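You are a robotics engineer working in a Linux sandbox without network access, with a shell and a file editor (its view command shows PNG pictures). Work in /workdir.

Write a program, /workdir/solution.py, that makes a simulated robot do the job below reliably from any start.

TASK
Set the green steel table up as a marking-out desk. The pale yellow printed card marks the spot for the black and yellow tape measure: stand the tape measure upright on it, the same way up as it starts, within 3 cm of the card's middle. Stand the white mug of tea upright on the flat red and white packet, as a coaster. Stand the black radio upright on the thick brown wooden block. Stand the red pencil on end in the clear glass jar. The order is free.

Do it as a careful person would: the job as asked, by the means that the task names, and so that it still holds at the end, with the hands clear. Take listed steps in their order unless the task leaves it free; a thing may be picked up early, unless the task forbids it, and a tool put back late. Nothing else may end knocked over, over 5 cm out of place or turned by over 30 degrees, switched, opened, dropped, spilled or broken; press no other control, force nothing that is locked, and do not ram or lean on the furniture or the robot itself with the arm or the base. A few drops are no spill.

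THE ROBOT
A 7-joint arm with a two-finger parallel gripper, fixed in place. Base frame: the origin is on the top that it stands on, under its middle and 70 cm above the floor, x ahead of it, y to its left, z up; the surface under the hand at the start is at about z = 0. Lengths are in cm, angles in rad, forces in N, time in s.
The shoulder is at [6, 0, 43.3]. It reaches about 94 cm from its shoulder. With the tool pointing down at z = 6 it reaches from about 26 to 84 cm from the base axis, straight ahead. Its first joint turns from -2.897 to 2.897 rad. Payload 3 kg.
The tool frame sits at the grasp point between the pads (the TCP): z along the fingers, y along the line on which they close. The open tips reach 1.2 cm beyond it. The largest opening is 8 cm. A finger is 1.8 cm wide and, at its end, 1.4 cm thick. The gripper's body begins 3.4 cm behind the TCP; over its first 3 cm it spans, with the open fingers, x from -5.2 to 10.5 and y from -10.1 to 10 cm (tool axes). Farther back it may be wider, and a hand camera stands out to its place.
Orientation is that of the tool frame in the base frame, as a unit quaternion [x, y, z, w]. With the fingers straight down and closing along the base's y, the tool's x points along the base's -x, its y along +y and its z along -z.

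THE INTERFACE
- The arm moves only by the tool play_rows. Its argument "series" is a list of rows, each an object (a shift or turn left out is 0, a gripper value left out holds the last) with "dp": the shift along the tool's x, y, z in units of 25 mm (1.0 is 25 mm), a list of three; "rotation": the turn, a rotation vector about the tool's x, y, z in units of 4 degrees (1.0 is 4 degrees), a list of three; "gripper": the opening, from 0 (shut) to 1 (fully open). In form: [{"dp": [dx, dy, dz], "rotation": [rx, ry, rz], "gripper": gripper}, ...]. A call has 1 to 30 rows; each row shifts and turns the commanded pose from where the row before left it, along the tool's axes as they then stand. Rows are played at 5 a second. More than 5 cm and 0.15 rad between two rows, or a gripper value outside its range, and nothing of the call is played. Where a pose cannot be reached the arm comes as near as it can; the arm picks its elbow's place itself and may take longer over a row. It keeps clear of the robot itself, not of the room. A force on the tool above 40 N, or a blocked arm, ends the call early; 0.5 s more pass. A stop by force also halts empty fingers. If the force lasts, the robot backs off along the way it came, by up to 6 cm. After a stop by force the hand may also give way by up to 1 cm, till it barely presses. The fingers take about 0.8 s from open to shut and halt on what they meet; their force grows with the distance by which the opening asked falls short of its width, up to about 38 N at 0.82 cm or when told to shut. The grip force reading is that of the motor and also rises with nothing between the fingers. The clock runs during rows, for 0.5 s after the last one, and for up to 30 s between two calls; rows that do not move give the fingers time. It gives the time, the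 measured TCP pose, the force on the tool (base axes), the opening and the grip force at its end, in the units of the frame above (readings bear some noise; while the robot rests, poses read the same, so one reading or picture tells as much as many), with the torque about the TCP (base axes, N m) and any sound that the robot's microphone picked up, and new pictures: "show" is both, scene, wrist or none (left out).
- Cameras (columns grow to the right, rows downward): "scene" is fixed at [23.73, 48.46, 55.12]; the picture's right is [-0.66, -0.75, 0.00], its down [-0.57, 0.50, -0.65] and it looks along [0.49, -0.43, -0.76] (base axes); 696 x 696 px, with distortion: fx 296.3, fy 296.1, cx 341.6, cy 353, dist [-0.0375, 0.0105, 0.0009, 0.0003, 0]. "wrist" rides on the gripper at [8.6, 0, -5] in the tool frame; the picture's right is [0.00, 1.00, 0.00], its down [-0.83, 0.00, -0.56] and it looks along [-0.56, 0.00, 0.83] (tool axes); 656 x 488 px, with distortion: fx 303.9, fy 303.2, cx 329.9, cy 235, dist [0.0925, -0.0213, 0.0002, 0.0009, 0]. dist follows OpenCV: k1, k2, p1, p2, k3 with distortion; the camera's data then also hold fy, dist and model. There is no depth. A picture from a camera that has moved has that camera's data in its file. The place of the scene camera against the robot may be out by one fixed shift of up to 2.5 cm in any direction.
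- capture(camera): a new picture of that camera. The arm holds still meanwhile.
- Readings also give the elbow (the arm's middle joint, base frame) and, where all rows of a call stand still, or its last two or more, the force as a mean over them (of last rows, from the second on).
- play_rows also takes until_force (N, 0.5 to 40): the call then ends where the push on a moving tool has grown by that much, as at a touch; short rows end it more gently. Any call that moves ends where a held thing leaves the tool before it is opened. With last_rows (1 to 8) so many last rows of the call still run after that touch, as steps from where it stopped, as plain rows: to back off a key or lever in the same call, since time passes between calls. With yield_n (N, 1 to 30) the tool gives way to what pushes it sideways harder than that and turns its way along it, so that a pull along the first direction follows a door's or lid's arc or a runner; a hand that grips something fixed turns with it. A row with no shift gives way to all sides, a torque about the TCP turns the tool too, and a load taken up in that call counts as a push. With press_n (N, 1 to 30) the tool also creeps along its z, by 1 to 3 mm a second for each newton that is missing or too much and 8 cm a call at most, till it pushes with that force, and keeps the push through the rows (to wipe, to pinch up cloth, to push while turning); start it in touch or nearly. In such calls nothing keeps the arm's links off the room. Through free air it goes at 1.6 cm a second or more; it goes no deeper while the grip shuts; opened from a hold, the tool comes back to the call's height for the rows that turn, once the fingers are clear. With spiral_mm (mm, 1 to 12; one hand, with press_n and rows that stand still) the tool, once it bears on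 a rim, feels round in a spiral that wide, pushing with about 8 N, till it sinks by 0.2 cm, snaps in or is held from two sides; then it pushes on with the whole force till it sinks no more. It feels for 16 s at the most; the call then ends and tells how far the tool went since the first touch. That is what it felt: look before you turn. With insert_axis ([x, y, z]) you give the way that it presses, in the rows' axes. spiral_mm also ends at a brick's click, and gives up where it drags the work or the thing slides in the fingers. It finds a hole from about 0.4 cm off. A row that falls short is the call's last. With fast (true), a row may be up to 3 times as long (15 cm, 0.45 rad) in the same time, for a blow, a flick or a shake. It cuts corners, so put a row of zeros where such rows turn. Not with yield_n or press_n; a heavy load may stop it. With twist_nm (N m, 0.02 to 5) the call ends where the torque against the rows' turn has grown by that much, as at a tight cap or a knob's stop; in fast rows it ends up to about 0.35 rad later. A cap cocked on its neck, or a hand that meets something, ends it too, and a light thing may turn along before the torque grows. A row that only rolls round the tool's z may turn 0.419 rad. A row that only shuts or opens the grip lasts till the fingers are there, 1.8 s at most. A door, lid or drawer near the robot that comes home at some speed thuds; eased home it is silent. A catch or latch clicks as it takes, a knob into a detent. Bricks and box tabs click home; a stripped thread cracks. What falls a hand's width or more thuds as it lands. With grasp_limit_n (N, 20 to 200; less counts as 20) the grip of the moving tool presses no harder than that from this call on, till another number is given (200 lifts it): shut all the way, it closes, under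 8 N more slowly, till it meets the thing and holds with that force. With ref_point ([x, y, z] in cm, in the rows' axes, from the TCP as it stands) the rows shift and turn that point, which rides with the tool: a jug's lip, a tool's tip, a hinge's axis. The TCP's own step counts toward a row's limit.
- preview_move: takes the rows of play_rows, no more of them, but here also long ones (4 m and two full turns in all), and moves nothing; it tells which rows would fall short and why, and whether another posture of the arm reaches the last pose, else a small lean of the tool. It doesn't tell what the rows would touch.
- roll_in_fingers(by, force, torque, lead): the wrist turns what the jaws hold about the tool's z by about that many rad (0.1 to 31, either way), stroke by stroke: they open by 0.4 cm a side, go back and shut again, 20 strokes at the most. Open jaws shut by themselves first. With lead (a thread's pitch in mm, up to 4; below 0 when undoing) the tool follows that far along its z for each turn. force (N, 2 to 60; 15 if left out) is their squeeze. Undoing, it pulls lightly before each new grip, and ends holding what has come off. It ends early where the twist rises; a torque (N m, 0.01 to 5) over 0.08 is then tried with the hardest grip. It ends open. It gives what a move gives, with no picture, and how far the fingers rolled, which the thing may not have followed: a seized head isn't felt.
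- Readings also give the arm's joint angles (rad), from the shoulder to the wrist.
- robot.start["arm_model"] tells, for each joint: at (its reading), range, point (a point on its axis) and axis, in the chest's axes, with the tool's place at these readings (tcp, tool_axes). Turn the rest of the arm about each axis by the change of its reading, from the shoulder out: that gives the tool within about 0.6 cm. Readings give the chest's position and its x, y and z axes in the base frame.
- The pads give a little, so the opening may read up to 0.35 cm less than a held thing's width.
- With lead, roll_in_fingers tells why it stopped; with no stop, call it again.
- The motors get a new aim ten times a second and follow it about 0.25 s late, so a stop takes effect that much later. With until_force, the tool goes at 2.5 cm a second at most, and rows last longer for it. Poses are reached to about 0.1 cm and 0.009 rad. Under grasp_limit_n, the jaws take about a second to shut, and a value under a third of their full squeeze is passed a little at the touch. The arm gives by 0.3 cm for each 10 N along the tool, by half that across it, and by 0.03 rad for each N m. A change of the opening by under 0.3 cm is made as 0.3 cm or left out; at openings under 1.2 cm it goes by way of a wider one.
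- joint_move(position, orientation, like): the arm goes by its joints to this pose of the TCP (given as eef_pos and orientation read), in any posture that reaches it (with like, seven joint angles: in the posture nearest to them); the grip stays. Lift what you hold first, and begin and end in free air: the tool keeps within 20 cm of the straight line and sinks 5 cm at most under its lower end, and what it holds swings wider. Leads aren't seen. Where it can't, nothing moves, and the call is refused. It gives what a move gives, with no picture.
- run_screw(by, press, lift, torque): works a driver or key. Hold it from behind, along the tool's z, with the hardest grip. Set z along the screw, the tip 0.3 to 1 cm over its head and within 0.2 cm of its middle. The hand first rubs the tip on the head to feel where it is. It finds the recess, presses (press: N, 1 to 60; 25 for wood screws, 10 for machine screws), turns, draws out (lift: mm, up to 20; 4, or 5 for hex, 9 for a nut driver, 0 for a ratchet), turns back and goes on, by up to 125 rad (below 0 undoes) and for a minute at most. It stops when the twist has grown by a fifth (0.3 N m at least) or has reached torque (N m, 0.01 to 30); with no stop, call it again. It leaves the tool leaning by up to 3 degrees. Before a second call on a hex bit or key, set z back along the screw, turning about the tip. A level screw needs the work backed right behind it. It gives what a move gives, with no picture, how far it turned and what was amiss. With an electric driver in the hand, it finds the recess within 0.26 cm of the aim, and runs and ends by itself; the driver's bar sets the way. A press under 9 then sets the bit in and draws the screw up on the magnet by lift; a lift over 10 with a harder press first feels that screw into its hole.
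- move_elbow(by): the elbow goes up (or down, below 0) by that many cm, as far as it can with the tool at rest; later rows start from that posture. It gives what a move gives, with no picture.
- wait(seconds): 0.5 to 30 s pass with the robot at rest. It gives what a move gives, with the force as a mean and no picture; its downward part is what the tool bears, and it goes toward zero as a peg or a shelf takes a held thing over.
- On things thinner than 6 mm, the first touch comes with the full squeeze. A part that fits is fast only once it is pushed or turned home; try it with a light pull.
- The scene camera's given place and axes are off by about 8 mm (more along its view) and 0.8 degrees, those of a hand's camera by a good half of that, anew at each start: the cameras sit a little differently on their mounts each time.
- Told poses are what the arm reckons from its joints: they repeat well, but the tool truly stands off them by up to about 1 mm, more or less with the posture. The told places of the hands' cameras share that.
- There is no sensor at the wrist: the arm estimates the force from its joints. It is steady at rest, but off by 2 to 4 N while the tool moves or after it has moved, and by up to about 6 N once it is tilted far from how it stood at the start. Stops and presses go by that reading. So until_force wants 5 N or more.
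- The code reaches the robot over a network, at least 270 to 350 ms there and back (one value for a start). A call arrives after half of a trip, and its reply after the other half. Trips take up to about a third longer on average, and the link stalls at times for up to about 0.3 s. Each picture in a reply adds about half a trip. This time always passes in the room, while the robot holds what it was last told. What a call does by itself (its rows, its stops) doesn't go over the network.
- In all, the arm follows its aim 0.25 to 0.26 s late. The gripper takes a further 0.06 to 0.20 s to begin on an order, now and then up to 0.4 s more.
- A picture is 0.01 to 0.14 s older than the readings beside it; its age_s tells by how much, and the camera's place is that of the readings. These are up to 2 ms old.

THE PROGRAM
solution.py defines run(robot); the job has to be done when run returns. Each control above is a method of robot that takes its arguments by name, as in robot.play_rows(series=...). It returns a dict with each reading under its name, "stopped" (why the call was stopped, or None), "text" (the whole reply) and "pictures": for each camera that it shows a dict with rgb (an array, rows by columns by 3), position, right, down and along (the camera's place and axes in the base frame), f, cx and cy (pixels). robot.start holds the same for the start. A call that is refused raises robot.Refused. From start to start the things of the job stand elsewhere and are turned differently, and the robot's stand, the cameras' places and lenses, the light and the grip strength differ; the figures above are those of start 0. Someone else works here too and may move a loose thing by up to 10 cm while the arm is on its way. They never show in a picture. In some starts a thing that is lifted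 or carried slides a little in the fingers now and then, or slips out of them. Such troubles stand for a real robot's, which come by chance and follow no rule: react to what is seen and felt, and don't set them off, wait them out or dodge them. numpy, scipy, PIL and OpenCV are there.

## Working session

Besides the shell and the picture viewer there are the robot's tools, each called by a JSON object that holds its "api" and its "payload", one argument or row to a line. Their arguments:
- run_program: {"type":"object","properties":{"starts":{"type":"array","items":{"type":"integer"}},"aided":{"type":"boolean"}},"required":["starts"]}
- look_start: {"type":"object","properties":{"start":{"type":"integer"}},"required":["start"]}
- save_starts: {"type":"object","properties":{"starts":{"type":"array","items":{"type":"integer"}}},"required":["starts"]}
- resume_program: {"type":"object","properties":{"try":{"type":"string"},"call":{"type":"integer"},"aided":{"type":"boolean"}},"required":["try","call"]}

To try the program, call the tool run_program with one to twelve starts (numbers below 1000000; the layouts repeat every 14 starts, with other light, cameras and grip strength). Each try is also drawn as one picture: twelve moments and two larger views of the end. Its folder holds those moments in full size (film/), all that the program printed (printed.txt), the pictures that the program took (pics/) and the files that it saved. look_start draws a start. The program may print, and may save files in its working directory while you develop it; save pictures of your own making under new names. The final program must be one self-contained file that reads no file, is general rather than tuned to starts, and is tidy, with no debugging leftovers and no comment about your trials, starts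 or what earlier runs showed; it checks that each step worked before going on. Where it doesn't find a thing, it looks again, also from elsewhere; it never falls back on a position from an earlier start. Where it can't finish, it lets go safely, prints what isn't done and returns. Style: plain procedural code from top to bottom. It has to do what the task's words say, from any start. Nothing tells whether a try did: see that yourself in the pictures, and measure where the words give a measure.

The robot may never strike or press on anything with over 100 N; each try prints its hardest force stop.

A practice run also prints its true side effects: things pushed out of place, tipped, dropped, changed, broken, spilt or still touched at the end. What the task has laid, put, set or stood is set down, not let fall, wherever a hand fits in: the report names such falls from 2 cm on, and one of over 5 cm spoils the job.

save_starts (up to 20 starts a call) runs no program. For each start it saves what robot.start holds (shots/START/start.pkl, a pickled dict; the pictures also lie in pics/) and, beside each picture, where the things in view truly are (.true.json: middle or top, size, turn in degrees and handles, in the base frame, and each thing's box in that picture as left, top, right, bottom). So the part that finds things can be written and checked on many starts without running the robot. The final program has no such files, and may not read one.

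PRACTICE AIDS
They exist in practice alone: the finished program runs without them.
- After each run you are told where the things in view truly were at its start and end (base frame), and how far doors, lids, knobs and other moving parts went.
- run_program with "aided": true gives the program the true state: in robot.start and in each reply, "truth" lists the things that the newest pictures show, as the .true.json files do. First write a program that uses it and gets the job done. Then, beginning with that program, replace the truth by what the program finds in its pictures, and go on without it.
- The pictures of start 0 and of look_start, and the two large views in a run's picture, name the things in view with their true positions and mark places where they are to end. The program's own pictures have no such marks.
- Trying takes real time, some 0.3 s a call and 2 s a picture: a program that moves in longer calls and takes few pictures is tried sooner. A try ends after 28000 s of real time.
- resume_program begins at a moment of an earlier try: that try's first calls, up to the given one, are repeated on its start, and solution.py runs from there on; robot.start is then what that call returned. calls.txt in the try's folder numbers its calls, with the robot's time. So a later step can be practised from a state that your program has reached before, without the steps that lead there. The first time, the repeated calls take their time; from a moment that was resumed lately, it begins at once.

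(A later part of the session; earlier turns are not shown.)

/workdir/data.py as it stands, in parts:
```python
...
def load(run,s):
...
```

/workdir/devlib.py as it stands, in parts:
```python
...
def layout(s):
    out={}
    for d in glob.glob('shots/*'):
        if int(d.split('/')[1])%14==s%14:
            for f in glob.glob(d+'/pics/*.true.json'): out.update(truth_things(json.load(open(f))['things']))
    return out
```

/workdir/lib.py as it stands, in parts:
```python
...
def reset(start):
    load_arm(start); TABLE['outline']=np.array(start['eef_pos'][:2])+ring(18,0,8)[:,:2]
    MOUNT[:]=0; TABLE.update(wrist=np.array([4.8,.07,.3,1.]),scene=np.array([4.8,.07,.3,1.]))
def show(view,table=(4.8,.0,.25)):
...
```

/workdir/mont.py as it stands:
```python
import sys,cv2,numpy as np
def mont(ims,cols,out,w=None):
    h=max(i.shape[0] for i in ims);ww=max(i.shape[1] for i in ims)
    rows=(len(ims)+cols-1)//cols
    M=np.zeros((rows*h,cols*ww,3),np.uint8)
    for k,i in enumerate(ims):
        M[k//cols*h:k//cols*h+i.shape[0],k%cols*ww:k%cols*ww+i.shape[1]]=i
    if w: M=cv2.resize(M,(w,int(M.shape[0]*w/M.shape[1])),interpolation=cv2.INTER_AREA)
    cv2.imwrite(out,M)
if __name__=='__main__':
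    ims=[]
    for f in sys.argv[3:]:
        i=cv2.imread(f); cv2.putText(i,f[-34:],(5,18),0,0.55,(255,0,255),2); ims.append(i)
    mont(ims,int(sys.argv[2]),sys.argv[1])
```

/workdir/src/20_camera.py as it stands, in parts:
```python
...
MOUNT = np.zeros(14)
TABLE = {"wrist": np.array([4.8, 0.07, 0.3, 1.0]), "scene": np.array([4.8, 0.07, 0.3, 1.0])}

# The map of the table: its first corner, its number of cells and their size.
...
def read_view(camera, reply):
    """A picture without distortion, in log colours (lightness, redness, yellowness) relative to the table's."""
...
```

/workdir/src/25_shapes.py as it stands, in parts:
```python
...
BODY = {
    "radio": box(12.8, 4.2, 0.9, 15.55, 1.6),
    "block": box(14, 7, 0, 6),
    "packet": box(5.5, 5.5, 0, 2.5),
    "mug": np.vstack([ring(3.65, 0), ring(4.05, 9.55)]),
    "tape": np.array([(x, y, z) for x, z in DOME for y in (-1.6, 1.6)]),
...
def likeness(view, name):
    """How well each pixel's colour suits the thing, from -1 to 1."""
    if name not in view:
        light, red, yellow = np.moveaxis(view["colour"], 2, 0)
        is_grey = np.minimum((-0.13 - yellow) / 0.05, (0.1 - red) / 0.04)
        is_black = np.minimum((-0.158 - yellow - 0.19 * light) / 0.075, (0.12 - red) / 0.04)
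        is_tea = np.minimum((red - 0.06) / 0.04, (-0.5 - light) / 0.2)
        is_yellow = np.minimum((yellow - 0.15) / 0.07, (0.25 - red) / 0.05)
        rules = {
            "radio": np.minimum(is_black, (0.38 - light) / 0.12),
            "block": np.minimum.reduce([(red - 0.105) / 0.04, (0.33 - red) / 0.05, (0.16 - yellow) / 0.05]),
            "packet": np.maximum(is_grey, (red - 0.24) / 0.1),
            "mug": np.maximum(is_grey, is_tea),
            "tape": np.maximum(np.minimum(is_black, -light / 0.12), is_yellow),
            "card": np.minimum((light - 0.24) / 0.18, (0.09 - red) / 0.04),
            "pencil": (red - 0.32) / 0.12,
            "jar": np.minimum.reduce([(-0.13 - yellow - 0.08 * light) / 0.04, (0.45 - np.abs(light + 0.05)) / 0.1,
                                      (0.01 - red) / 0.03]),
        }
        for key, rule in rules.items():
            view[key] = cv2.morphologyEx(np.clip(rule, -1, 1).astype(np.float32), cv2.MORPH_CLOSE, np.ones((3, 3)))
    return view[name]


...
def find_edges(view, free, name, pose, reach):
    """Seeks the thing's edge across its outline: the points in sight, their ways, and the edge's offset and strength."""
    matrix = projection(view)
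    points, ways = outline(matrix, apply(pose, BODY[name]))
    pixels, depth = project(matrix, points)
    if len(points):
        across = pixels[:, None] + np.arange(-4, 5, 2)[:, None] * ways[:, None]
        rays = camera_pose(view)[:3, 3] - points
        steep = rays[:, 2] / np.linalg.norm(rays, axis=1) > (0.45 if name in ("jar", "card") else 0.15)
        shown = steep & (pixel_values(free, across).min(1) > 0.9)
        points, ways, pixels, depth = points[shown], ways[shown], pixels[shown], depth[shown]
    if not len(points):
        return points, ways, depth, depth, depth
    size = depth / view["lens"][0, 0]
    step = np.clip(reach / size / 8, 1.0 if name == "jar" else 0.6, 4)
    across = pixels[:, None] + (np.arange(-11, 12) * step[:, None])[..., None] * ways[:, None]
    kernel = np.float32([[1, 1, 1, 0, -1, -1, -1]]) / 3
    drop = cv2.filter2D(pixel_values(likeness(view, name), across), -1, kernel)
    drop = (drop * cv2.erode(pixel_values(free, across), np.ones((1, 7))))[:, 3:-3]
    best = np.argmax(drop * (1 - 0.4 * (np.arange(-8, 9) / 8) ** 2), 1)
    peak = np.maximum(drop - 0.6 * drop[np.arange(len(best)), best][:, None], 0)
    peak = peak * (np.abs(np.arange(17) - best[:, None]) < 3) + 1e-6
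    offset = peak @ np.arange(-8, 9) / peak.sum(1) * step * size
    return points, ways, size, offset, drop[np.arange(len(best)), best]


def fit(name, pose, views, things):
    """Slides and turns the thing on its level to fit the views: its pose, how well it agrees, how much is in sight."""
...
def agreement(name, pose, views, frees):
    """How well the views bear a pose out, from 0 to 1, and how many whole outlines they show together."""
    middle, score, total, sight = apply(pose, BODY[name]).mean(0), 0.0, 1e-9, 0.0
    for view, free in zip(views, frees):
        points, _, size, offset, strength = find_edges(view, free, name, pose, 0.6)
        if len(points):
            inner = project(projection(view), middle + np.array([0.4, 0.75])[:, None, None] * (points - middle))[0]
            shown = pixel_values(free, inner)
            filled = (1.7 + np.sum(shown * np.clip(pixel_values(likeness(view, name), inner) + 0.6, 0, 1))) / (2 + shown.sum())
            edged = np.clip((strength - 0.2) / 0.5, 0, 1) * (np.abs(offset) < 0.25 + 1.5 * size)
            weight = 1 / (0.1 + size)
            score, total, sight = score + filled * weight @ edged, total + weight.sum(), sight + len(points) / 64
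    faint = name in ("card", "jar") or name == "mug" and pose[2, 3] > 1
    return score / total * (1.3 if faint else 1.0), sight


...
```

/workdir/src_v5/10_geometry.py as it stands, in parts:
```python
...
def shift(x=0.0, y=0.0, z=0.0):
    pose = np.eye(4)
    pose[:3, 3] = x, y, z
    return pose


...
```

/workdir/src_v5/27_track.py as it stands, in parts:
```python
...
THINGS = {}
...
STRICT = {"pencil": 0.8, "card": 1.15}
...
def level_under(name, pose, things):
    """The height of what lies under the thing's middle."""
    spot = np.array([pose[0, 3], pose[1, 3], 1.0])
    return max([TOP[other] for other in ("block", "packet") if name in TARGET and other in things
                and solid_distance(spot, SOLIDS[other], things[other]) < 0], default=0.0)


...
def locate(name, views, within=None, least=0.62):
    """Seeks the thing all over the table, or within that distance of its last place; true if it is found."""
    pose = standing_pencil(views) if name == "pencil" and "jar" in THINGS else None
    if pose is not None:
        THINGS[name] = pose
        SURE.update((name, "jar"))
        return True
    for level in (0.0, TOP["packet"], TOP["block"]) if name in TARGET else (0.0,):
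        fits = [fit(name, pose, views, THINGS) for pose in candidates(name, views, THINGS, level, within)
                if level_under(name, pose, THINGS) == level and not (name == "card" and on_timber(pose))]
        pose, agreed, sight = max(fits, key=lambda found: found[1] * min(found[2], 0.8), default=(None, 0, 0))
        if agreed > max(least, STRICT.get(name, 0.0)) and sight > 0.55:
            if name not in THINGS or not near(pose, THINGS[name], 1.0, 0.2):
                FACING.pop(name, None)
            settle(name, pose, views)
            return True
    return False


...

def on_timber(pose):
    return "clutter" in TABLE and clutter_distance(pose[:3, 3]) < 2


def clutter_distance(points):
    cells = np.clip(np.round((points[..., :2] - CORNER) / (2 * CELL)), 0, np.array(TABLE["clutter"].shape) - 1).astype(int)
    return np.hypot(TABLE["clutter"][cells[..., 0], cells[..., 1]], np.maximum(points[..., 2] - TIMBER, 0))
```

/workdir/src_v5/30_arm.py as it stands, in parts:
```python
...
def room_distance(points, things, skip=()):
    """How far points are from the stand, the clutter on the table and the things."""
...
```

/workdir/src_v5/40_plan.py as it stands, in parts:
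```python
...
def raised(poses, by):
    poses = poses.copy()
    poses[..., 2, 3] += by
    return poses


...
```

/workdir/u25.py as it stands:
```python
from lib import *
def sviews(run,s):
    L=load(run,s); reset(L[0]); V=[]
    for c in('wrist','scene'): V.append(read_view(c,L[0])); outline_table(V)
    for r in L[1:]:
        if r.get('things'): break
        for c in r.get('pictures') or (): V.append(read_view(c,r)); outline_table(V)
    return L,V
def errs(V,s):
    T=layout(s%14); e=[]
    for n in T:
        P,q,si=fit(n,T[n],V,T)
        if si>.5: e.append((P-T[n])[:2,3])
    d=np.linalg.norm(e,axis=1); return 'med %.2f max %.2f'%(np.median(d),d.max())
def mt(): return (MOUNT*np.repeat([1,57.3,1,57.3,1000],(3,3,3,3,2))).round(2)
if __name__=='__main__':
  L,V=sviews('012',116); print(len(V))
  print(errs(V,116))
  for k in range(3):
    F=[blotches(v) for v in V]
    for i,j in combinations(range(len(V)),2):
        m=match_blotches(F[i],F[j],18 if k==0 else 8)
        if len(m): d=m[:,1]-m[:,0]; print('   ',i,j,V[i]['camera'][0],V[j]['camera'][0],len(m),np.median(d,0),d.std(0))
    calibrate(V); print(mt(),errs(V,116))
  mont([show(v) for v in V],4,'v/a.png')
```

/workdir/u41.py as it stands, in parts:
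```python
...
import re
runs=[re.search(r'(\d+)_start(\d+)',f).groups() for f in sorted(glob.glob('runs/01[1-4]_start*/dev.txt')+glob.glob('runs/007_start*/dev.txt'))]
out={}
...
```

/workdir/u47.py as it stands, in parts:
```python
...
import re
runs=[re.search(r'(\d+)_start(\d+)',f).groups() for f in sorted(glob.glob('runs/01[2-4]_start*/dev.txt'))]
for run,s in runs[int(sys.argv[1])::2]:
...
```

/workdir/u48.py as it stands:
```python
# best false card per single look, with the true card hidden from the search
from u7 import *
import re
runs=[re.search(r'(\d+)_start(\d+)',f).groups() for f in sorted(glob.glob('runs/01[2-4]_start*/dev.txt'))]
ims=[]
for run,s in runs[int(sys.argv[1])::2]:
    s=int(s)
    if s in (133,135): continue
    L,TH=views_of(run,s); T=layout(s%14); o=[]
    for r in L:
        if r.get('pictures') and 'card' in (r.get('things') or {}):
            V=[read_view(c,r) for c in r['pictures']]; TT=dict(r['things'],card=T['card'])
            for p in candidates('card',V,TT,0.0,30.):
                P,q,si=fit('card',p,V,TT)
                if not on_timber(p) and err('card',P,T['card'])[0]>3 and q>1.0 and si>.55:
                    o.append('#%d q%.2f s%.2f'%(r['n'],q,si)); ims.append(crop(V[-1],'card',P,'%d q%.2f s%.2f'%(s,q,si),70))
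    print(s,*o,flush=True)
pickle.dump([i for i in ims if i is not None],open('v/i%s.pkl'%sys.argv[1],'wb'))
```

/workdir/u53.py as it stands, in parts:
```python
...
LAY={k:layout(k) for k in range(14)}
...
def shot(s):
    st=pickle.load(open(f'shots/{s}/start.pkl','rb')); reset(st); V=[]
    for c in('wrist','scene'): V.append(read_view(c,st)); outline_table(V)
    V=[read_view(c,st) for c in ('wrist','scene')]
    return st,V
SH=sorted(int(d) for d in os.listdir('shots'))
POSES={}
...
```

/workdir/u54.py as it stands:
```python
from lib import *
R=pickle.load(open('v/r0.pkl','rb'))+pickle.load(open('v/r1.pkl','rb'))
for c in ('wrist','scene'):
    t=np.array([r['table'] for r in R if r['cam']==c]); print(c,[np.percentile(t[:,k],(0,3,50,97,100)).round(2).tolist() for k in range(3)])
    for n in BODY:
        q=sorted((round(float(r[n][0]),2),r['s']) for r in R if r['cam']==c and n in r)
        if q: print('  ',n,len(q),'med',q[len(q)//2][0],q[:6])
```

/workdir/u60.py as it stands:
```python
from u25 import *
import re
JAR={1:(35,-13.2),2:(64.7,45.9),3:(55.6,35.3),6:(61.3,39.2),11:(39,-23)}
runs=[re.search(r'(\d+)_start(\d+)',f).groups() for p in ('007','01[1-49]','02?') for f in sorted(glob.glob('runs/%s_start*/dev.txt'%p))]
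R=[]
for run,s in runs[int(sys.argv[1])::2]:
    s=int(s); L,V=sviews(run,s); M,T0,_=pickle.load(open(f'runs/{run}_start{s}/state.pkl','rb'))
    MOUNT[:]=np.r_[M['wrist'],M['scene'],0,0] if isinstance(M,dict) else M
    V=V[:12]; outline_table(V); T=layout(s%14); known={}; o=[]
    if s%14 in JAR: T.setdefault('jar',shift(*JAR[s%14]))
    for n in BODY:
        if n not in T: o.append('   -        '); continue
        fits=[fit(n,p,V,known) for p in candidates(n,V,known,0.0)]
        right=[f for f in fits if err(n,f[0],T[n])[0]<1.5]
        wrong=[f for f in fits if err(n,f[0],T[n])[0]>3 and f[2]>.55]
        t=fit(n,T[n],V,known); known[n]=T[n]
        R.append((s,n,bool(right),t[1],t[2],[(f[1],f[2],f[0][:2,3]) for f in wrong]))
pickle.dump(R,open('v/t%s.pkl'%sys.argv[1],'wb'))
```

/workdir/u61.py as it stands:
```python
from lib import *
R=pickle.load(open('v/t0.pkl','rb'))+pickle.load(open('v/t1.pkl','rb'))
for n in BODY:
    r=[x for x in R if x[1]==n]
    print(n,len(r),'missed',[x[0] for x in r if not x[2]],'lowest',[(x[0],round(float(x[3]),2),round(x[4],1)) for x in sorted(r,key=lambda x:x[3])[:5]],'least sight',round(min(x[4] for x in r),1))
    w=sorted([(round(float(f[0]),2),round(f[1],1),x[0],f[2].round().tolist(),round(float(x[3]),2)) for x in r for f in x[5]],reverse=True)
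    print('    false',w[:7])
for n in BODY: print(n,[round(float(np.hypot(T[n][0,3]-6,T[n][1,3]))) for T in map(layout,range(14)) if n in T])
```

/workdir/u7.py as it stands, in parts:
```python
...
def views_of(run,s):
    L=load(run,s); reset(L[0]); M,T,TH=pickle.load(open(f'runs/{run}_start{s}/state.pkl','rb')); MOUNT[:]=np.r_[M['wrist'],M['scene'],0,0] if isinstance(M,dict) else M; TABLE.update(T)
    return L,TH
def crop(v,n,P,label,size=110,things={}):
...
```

```bash
cd /workdir && python3 - <<'E'
def sub(f,a,b):
    s=open(f).read(); assert s.count(a)==1,(f,a,s.count(a)); open(f,'w').write(s.replace(a,b))
sub('src/27_track.py',"""                if level_under(name, pose, THINGS) == level and not (name == "card" and on_timber(pose))]
        pose, agreed, sight = max(fits, key=lambda found: found[1] * min(found[2], 0.8), default=(None, 0, 0))
        if agreed > max(least, STRICT.get(name, 0.0)) and sight > 0.55:
""","""                if level_under(name, pose, THINGS) == level and not (name in FAINT and on_timber(pose))]
        fits = [(agreed * sight / (sight + 0.5), pose) for pose, agreed, sight in fits
                if agreed > max(least, STRICT.get(name, 0.0)) and sight > 0.55]
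        if fits:
            pose = max(fits, key=lambda found: found[0])[1]
""")
sub('src/25_shapes.py','''faint = name in ("card", "jar") or''','''faint = name in FAINT or''')
sub('src/25_shapes.py','''> (0.45 if name in ("jar", "card") else 0.15)''','''> (0.45 if name in FAINT else 0.15)''')
sub('src/25_shapes.py','''PLATE = ''','''FAINT = ("card", "jar")
PLATE = ''')
E
sed -i "s#runs/01\[2-4\]_start\*/dev.txt'))\]#runs/01[49]_start*/dev.txt')+glob.glob('runs/02?_start*/dev.txt'))]#" u47.py u48.py
export OMP_NUM_THREADS=1; time (python3 u47.py 0 >v/a0.txt & python3 u47.py 1 >v/a1.txt; wait); cat v/a0.txt v/a1.txt | cut -c1-300
```

```text
127 31 JUMPS []
129 41 JUMPS []
133 195 #45 q0.00 s0.5 #51 q0.00 s1.0 #53 q0.00 s1.0 #55 q0.00 s1.0 #61 q0.00 s1.0 #63 q0.00 s1.0 #65 q0.00 s1.0 #67 q0.00 s0.8 #69 q0.00 s0.7 #71 q0.07 s0.7 #85 q0.05 s1.0 #87 q0.01 s1.0 #89 q0.05 s1.0 #95 q0.09 s1.0 #97 q0.00 s1.0 #99 q0.00 s1.0 #101 q0.00 s0.8 #103 q0.00 s0.7 #105 q0.00 s0.7 #111
136 52 JUMPS []
140 32 JUMPS []
145 31 #97 q0.66 s1.0T JUMPS []
147 34 JUMPS []
149 31 JUMPS []
154 30 JUMPS []
151 28 JUMPS []
153 30 JUMPS []
156 30 JUMPS []
159 47 #102 q0.65 s1.1T #127 q0.69 s0.9T #129 q0.68 s0.9T #133 q0.65 s0.7T #137 q0.66 s0.9T #139 q0.65 s0.9T #141 q0.67 s0.9T #158 q0.68 s0.7T JUMPS []
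163 30 JUMPS []
128 34 JUMPS []
131 52 #86 q0.59 s0.5T #113 q0.61 s0.8T #115 q0.55 s0.6T #119 q0.62 s0.7T #130 q0.67 s0.8T #132 q0.60 s0.7T JUMPS []
135 200 #108 q0.05 s0.3T #112 q0.00 s0.4T #120 q0.05 s0.8T #122 q0.01 s1.0T #126 q0.00 s0.5T #132 q0.00 s0.8T #138 q0.01 s0.9T #142 q0.01 s0.7T #150 q0.00 s0.5T #160 q0.01 s0.8T #162 q0.02 s0.9T #166 q0.00 s0.5T #172 q0.04 s0.6T #178 q0.05 s0.7T #182 q0.00 s0.7T #190 q0.01 s0.3T #196 q0.00 s0.3T #20
138 41 JUMPS []
144 57 JUMPS []
146 44 JUMPS []
148 30 JUMPS []
150 30 JUMPS []
158 35 JUMPS []
152 43 JUMPS []
155 49 JUMPS []
157 0 JUMPS []
161 48 JUMPS []
164 31 JUMPS []
real	0m55.851s
user	1m46.885s
sys	0m1.275s
```

```bash
cd /workdir && export OMP_NUM_THREADS=1; time (python3 u48.py 0 >v/a0.txt & python3 u48.py 1 >v/a1.txt; wait); cat v/a0.txt v/a1.txt | cut -c1-200; python3 - <<'E'
import pickle
from mont import mont
I=pickle.load(open('v/i0.pkl','rb'))+pickle.load(open('v/i1.pkl','rb')); print(len(I))
if I: mont(I[:39],13,'v/a.png')
E
```

```text
127
129
136
140
145
147
149
154
151
153
156
159
163
128
131
138
144
146
148
150
158
152
155
157
161
164
0
real	1m39.769s
user	3m7.144s
sys	0m0.897s
```

```bash
cd /workdir && cat > u62.py <<'E'
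from u7 import *
L,TH=views_of('020',157); T=layout(157%14); ims=[]; S={}
for r in L:
    if 'wrist' in (r.get('pictures') or ()):
        v=read_view('wrist',r); TT=r.get('things') or T
        for n in BODY:
            P=TT.get(n,T.get(n))
            if P is None or abs(P[2,2])<.99: continue
            _,q,si=fit(n,P,[v],TT)
            if si>.5:
                S.setdefault(n,[]).append(round(float(q),2))
                if q<.6: ims.append(crop(v,n,P,'%s #%d q%.2f'%(n,r.get('n',0),q),70))
for n in S: print(n,S[n])
ims=[i for i in ims if i is not None]; mont(ims[:26],13,'v/a.png')
E
OMP_NUM_THREADS=1 python3 u62.py
```

```text
packet [1.0, 0.99, 1.0, 1.0, 1.0, 1.0, 1.0, 0.99, 1.0, 0.97, 0.94, 0.99, 1.0, 1.0, 1.0, 0.97, 0.97, 0.99, 0.99, 0.96, 0.93]
mug [0.9, 0.87, 0.89, 0.88, 0.88, 0.92, 0.96, 0.84, 1.0, 0.94, 0.82, 0.97, 1.0, 1.0, 1.29, 0.87, 1.0, 0.91, 0.81, 0.95]
tape [0.76, 0.78, 0.81, 0.86, 0.77, 0.81, 0.77, 0.88, 0.85, 0.91, 0.82, 0.76, 0.87, 0.91]
card [1.3, 1.3, 1.29, 1.3, 1.3, 1.28, 1.29, 1.3, 1.3, 1.3, 1.23, 1.3, 1.3, 1.3, 1.26, 1.21, 1.29, 1.27, 1.27, 1.27, 1.27, 1.3, 1.29, 1.3]
pencil [1.0, 1.0, 1.0, 1.0, 1.0, 1.0, 1.0, 1.0, 1.0, 1.0, 1.0, 1.0, 1.0, 1.0, 1.0, 1.0, 1.0, 1.0, 1.0]
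jar [1.25, 1.15, 1.23, 1.24, 0.92, 1.14, 1.26, 1.3, 1.18, 1.22, 1.23, 1.21, 0.78, 0.71, 0.8, 1.11, 0.95, 1.2, 1.09, 1.13, 1.11, 0.89]
radio [0.86, 0.74, 0.96, 0.97, 0.95, 0.99, 0.94, 0.98, 0.98, 0.93]
block [0.68, 0.76, 0.7, 1.0, 0.6, 0.23, 0.29, 0.51, 0.97, 0.99, 0.19, 0.27, 0.21]
```

View /workdir/v/a.png

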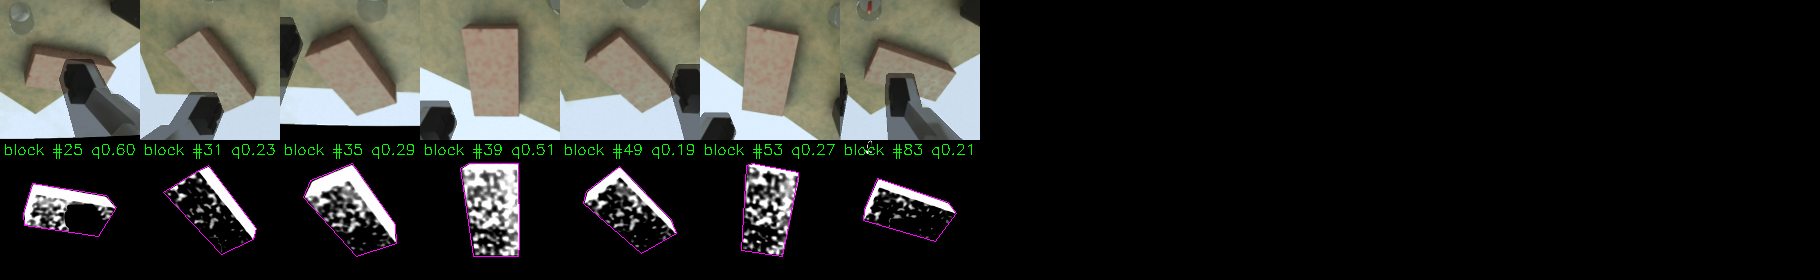

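```bash
cd /workdir && cat > u63.py <<'E'
from u53 import *
VAR={'old':lambda l,r,y:[(r-.105)/.04,(.33-r)/.05,(.16-y)/.05],
 'a':lambda l,r,y:[(r-.105-.3*np.clip(y,-.15,0))/.04,(.33-r)/.05,(.16-y)/.05],
 'b':lambda l,r,y:[(r-.105-.4*np.clip(y,-.18,0))/.04,(.33-r)/.05,(.16-y)/.05],
 'c':lambda l,r,y:[(r-.1-.4*np.clip(y,-.15,.03))/.04,(.33-r)/.05,(.16-y)/.05]}
def setr(v,k):
    likeness(v,'block'); v['block']=cv2.morphologyEx(np.clip(np.minimum.reduce(VAR[k](*np.moveaxis(v['colour'],2,0))),-1,1).astype(np.float32),cv2.MORPH_CLOSE,np.ones((3,3)))
def test(V,P,T,tag):
    row=[]
    for k in VAR:
        for v in V: setr(v,k)
        Q,q,si=fit('block',P,V,T); row.append((q,si,np.linalg.norm((Q-P)[:2,3])))
    if row[0][1]>.5: R.append((tag,row))
R=[]
for s in SH[int(sys.argv[1])::2]:
    st,V=shot(s)
    for v in V: T=POSES[s,v['camera']]; test([v],T['block'],T,'shot')
for run,s in [('020',157),('020',161),('020',155),('019',148),('020',159),('019',145)][int(sys.argv[1])::2]:
    L,TH=views_of(run,s); J=LAY[s%14]['block']
    for r in L:
        T=r.get('things') or {}
        if 'wrist' in (r.get('pictures') or ()): test([read_view('wrist',r)],J,T or LAY[s%14],str(s))
pickle.dump(R,open('v/j%s.pkl'%sys.argv[1],'wb'))
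E
export OMP_NUM_THREADS=1; python3 u63.py 0 & python3 u63.py 1; wait; python3 - <<'E'
import pickle,numpy as np
R=pickle.load(open('v/j0.pkl','rb'))+pickle.load(open('v/j1.pkl','rb'))
for tag in sorted({r[0] for r in R}):
    A=np.array([r[1] for r in R if r[0]==tag]); print(tag,len(A))
    for k in range(A.shape[1]): print('   ',k,np.percentile(A[:,k,0],(0,5,25,50)).round(2),np.percentile(A[:,k,2],(50,90,100)).round(2))
E
```

```text
145 6
    0 [0.93 0.94 0.99 1.  ] [0.1  0.21 0.22]
    1 [0.92 0.94 0.99 1.  ] [0.1  0.2  0.21]
    2 [0.92 0.94 0.99 1.  ] [0.1  0.2  0.21]
    3 [0.92 0.94 0.99 1.  ] [0.11 0.21 0.23]
148 7
    0 [1. 1. 1. 1.] [0.25 0.26 0.27]
    1 [1. 1. 1. 1.] [0.25 0.27 0.27]
    2 [1. 1. 1. 1.] [0.25 0.27 0.27]
    3 [1. 1. 1. 1.] [0.26 0.29 0.29]
155 8
    0 [1. 1. 1. 1.] [0.21 0.31 0.41]
    1 [1. 1. 1. 1.] [0.2  0.32 0.41]
    2 [1. 1. 1. 1.] [0.2  0.32 0.41]
    3 [1. 1. 1. 1.] [0.21 0.33 0.43]
157 13
    0 [0.19 0.2  0.27 0.6 ] [0.15 0.18 0.22]
    1 [0.29 0.3  0.46 0.82] [0.13 0.17 0.18]
    2 [0.33 0.35 0.56 0.89] [0.12 0.16 0.18]
    3 [0.36 0.39 0.63 0.92] [0.11 0.16 0.2 ]
159 7
    0 [0.97 0.97 0.99 1.  ] [0.23 0.28 0.3 ]
    1 [0.97 0.97 0.99 1.  ] [0.19 0.27 0.29]
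    2 [0.97 0.97 0.99 1.  ] [0.19 0.25 0.27]
    3 [0.99 0.99 0.99 1.  ] [0.19 0.23 0.25]
161 6
    0 [0.99 0.99 0.99 1.  ] [0.13 0.22 0.28]
    1 [0.99 0.99 0.99 1.  ] [0.1  0.2  0.22]
    2 [0.99 0.99 0.99 1.  ] [0.1  0.18 0.2 ]
    3 [0.99 0.99 0.99 1.  ] [0.11 0.18 0.18]
shot 185
    0 [0.37 0.81 0.97 1.  ] [0.   0.04 2.95]
    1 [0.28 0.82 0.98 1.  ] [0.02 0.12 2.48]
    2 [0.26 0.84 0.98 1.  ] [0.03 0.17 2.16]
    3 [0.25 0.84 0.98 1.  ] [0.05 0.21 1.88]
```

```bash
cd /workdir && python3 - <<'E'
def sub(f,a,b):
    s=open(f).read(); assert s.count(a)==1,(f,a,s.count(a)); open(f,'w').write(s.replace(a,b))
sub('src/25_shapes.py',""""block": np.minimum.reduce([(red - 0.105) / 0.04, (0.33 - red) / 0.05, (0.16 - yellow) / 0.05]),""",
""""block": np.minimum.reduce([(red - 0.1 - 0.4 * np.clip(yellow, -0.15, 0.03)) / 0.04, (0.33 - red) / 0.05,
                                        (0.16 - yellow) / 0.05]),""")
E
export OMP_NUM_THREADS=1; (python3 u60.py 0 & python3 u60.py 1; wait); python3 u61.py | head -16 | cut -c1-330; (python3 u53.py 0 & python3 u53.py 1; wait); python3 u54.py; ./mk.sh
```

```text
radio 57 missed [] lowest [(5, 0.71, 3.9), (104, 0.77, 6.7), (117, 0.78, 3.8), (140, 0.79, 6.2), (154, 0.79, 6.3)] least sight 3.2
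    false [(0.56, 5.9, 153, [32.0, -6.0], 0.92), (0.56, 5.7, 8, [37.0, 10.0], 0.9), (0.55, 4.0, 111, [32.0, -6.0], 0.89), (0.53, 5.1, 153, [28.0, -6.0], 0.92), (0.52, 6.4, 136, [40.0, 1.0], 0.92), (0.52, 3.4, 151, [30.0, 6.0], 0.96), (0.52, 2.6, 124, [25.0, 9.0], 0.88)]
block 57 missed [] lowest [(126, 0.96, 5.9), (154, 0.97, 6.2), (117, 0.97, 5.2), (122, 0.98, 6.5), (116, 0.98, 6.1)] least sight 4.5
    false [(0.59, 7.3, 114, [48.0, 57.0], 1.0), (0.58, 5.7, 145, [50.0, 75.0], 0.99), (0.56, 7.0, 129, [43.0, 57.0], 1.0), (0.56, 5.6, 7, [91.0, 5.0], 0.99), (0.55, 6.7, 115, [43.0, 57.0], 1.0), (0.55, 6.5, 154, [89.0, 17.0], 0.97), (0.55, 6.4, 3, [42.0, 57.0], 1.0)]
packet 57 missed [] lowest [(159, 0.91, 8.8), (126, 0.93, 8.1), (104, 0.93, 8.5), (149, 0.93, 7.2), (113, 0.93, 7.8)] least sight 5.9
    false [(0.38, 5.3, 135, [65.0, -65.0], 0.97), (0.36, 6.0, 107, [65.0, -65.0], 0.98), (0.35, 6.0, 121, [66.0, -65.0], 0.99), (0.34, 6.6, 151, [69.0, -57.0], 0.97), (0.32, 1.7, 161, [-20.0, 64.0], 0.99), (0.32, 1.6, 119, [-19.0, 63.0], 0.96), (0.31, 7.4, 2, [91.0, 3.0], 0.98)]
mug 57 missed [] lowest [(159, 0.73, 6.9), (126, 0.77, 6.2), (131, 0.78, 5.2), (5, 0.79, 4.8), (145, 0.8, 6.7)] least sight 4.5
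    false [(0.56, 1.2, 157, [-1.0, -50.0], 0.93), (0.54, 1.4, 146, [1.0, -48.0], 0.96), (0.53, 1.6, 2, [3.0, -47.0], 0.81), (0.5, 1.2, 115, [-1.0, -50.0], 0.89), (0.46, 1.5, 161, [-19.0, 65.0], 0.87), (0.46, 1.5, 157, [2.0, -47.0], 0.93), (0.45, 3.9, 159, [-15.0, 41.0], 0.73)]
tape 57 missed [] lowest [(156, 0.74, 4.6), (158, 0.75, 6.0), (125, 0.76, 7.5), (163, 0.77, 7.0), (118, 0.8, 7.0)] least sight 1.7
    false [(0.51, 2.5, 146, [39.0, 23.0], 0.81), (0.47, 2.8, 2, [34.0, 17.0], 0.89), (0.45, 1.5, 109, [75.0, -83.0], 0.9), (0.43, 3.0, 164, [97.0, -73.0], 0.93), (0.42, 3.3, 108, [85.0, -80.0], 0.9), (0.41, 5.0, 151, [97.0, -69.0], 0.81), (0.39, 6.8, 104, [107.0, 31.0], 0.86)]
card 57 missed [] lowest [(121, 1.27, 6.8), (151, 1.27, 5.6), (123, 1.27, 6.4), (156, 1.27, 7.7), (109, 1.27, 6.2)] least sight 5.3
    false [(1.05, 1.0, 146, [-13.0, -39.0], 1.3), (1.05, 1.0, 118, [-13.0, -38.0], 1.3), (1.05, 1.0, 114, [-11.0, -37.0], 1.29), (1.03, 2.7, 146, [10.0, -62.0], 1.3), (1.01, 1.2, 115, [-4.0, -53.0], 1.29), (1.0, 2.5, 115, [7.0, -65.0], 1.29), (0.99, 1.2, 157, [-4.0, -53.0], 1.29)]
pencil 57 missed [] lowest [(126, 0.95, 7.6), (109, 0.96, 7.5), (123, 0.97, 8.0), (144, 0.98, 8.7), (131, 0.98, 6.9)] least sight 4.0
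    false [(0.71, 5.8, 151, [52.0, -22.0], 1.0), (0.69, 6.6, 126, [52.0, 17.0], 0.95), (0.67, 6.7, 109, [52.0, -22.0], 0.96), (0.67, 6.4, 123, [52.0, -22.0], 0.97), (0.66, 6.3, 117, [23.0, 45.0], 0.99), (0.62, 7.0, 116, [39.0, -23.0], 1.0), (0.6, 9.0, 104, [66.0, 25.0], 1.0)]
jar 57 missed [] lowest [(123, 0.92, 8.0), (118, 0.95, 6.9), (113, 0.95, 8.0), (115, 1.0, 7.3), (127, 1.0, 8.0)] least sight 6.4
    false [(0.93, 0.7, 118, [78.0, -10.0], 0.95), (0.71, 1.0, 158, [53.0, -59.0], 1.12), (0.63, 1.6, 4, [53.0, -60.0], 1.19), (0.6, 0.9, 163, [48.0, -60.0], 1.1), (0.59, 1.4, 130, [53.0, -60.0], 1.22), (0.54, 0.7, 8, [43.0, -47.0], 1.16), (0.49, 1.6, 124, [-6.0, -82.0], 1.13)]
wrist [[4.56, 4.66, 4.81, 4.99, 5.05], [-0.08, -0.03, 0.04, 0.09, 0.15], [0.12, 0.17, 0.27, 0.37, 0.44]]
   radio 19 med 0.83 [(0.49, 5001), (0.62, 5072), (0.65, 14), (0.65, 5054), (0.73, 5068), (0.76, 5082)]
   block 66 med 1.0 [(0.54, 5086), (0.82, 4), (0.84, 5011), (0.95, 5007), (0.95, 5096), (0.96, 5033)]
   packet 105 med 0.98 [(0.77, 5009), (0.87, 5074), (0.9, 5046), (0.92, 5018), (0.93, 5083), (0.93, 5088)]
   mug 57 med 0.91 [(0.58, 5064), (0.78, 5096), (0.79, 5059), (0.79, 5097), (0.81, 5008), (0.82, 5100)]
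   tape 62 med 0.82 [(0.65, 5057), (0.69, 5058), (0.71, 5023), (0.71, 5044), (0.73, 5029), (0.74, 5002)]
   card 87 med 1.29 [(1.21, 5079), (1.22, 5009), (1.23, 5081), (1.24, 5051), (1.24, 5076), (1.25, 5063)]
   pencil 101 med 1.0 [(0.9, 5009), (0.98, 5093), (0.99, 3), (1.0, 0), (1.0, 1), (1.0, 2)]
   jar 98 med 1.19 [(0.68, 5050), (0.72, 5081), (0.73, 5037), (0.83, 5039), (0.84, 5004), (0.85, 5061)]
scene [[4.6, 4.68, 4.84, 4.98, 5.08], [-0.04, -0.02, 0.03, 0.1, 0.12], [0.15, 0.18, 0.27, 0.35, 0.39]]
   radio 109 med 0.85 [(0.53, 5097), (0.54, 5055), (0.59, 5068), (0.6, 5017), (0.64, 5006), (0.64, 5032)]
   block 107 med 1.0 [(0.25, 5073), (0.71, 5046), (0.78, 3), (0.8, 1), (0.81, 5017), (0.81, 5057)]
   packet 115 med 0.97 [(0.66, 5073), (0.73, 3), (0.77, 5036), (0.89, 5047), (0.89, 5087), (0.89, 5097)]
   mug 117 med 0.91 [(0.63, 5010), (0.63, 5073), (0.71, 5093), (0.76, 5049), (0.79, 5021), (0.79, 5036)]
   tape 108 med 0.87 [(0.48, 5034), (0.61, 5020), (0.63, 5080), (0.65, 8), (0.67, 9), (0.69, 5038)]
   card 120 med 1.3 [(1.25, 18), (1.25, 5040), (1.25, 5096), (1.26, 5002), (1.26, 5044), (1.26, 5051)]
   pencil 120 med 1.0 [(0.85, 5073), (0.88, 5087), (0.91, 5045), (0.91, 5054), (0.92, 5068), (0.94, 5026)]
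   jar 118 med 1.13 [(0.0, 5073), (0.34, 5074), (0.51, 3), (0.57, 5059), (0.68, 5043), (0.69, 5021)]
1547 ../solution.py
```

```bash
cd /workdir && cat > u64.py <<'E'
from u25 import *
from u7 import crop
ims=[]
for run,s,n,P in (('013',118,'jar',shift(78,-10)),('019',158,'jar',shift(53,-59))):
    run=glob.glob('runs/*_start%d'%s)[-1].split('/')[1][:3]
    L,V=sviews(run,s); M,T0,_=pickle.load(open(f'runs/{run}_start{s}/state.pkl','rb')); MOUNT[:]=np.r_[M['wrist'],M['scene'],0,0] if isinstance(M,dict) else M
    T=layout(s%14); T.pop(n,0); o=[]; P,q,si=fit(n,P,V,T); print(s,q,si,{k:T[k][:2,3].round() for k in T})
    for v in V:
        _,q,si=fit(n,P,[v],T)
        if si>.05: o.append(crop(v,n,P,'%d %s q%.2f s%.2f'%(s,v['camera'][0],q,si),90))
    o=[x for x in o if x is not None]
    ims+=(o+[o[-1]*0]*8)[:5]
mont(ims,10,'v/a.png')
E
OMP_NUM_THREADS=1 python3 u64.py
```

```text
118 0.910984623524698 0.71875 {'tape': array([76., -8.]), 'card': array([73., 16.]), 'mug': array([92., 11.]), 'packet': array([81., 32.]), 'radio': array([30., 33.]), 'block': array([43., 56.]), 'pencil': array([63., 26.])}
158 0.8743325430022308 0.84375 {'tape': array([ 54., -58.]), 'card': array([ 48., -41.]), 'mug': array([ 76., -61.]), 'packet': array([ 62., -38.]), 'radio': array([42., 12.]), 'block': array([74., -5.]), 'pencil': array([ 39., -20.])}
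```

View /workdir/v/a.png

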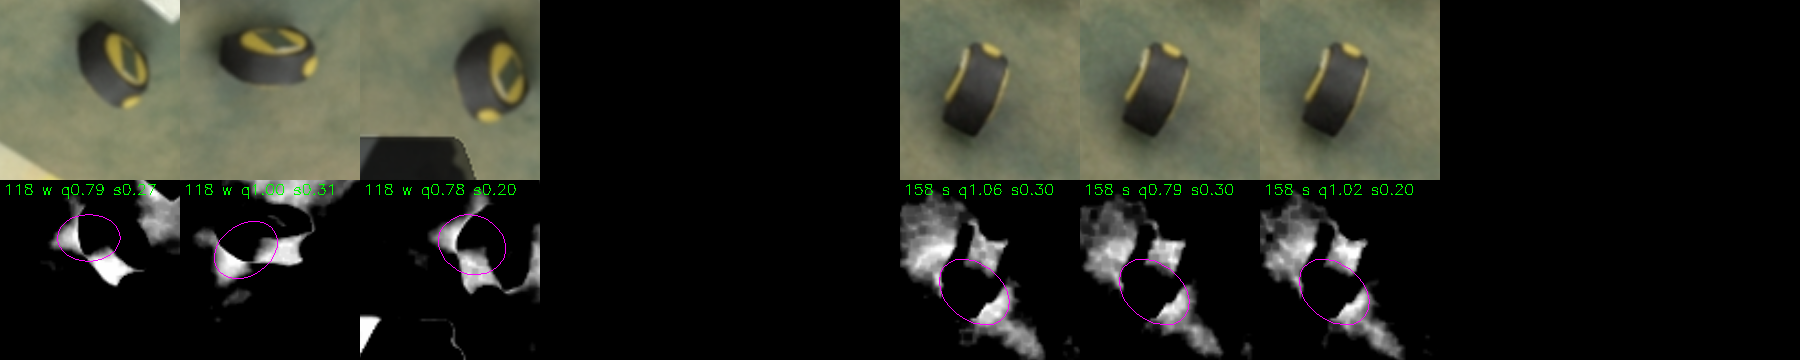

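```bash
cd /workdir && python3 - <<'E'
def sub(f,a,b):
    s=open(f).read(); assert s.count(a)==1,(f,a,s.count(a)); open(f,'w').write(s.replace(a,b))
sub('src/27_track.py','''not (name in FAINT and on_timber(pose))]''','''not (name in FAINT and is_taken(name, pose))]''')
sub('src/27_track.py','''def on_timber(pose):
    return "clutter" in TABLE and clutter_distance(pose[:3, 3]) < 2
''','''def is_taken(name, pose):
    """Whether timber or another thing stands where the card or the jar seems to be."""
    return room_distance(raised(pose, 1.0)[:3, 3], THINGS, ("pencil", "card", "tape" if name == "card" else "jar")) < 2.3
''')
sub('src/20_camera.py','''TABLE = {"wrist": np.array([4.8, 0.07, 0.3, 1.0]), "scene": np.array([4.8, 0.07, 0.3, 1.0])}
''','''
# What is known of the table: its colour to each camera with the weight of that estimate, its outline and its clutter.
TABLE = {"wrist": np.array([4.8, 0.07, 0.3, 1.0]), "scene": np.array([4.8, 0.07, 0.3, 1.0]), "clutter": np.full((1, 1), 50.0)}
''')
sub('lib.py',"scene=np.array([4.8,.07,.3,1.]))","scene=np.array([4.8,.07,.3,1.]),clutter=np.full((1,1),50.))")
E
sed -i "s#glob.glob('runs/007_start\*/dev.txt'))\]#glob.glob('runs/007_start*/dev.txt')+glob.glob('runs/019_start*/dev.txt')+glob.glob('runs/02?_start*/dev.txt'))]#" u41.py
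export OMP_NUM_THREADS=1; (python3 u41.py 0 >v/a0.txt & python3 u41.py 1 >v/a1.txt; wait); cat v/a0.txt v/a1.txt | grep -v '\[\] \[\]' | cut -c1-200; cat v/a0.txt v/a1.txt | wc -l; ./mk.sh
```

```text
128 2 area old 14516 new 14516 margin 12.0 [] [('tape', array([ 0.3, 13.5]))]
144 4 area old 11230 new 11230 margin 12.9 [] [('tape', array([0.2, 9.5]))]
116 4 area old 11461 new 11461 margin 11.9 [] [('mug', array([1.1, 1. ]))]
57
1550 ../solution.py
```

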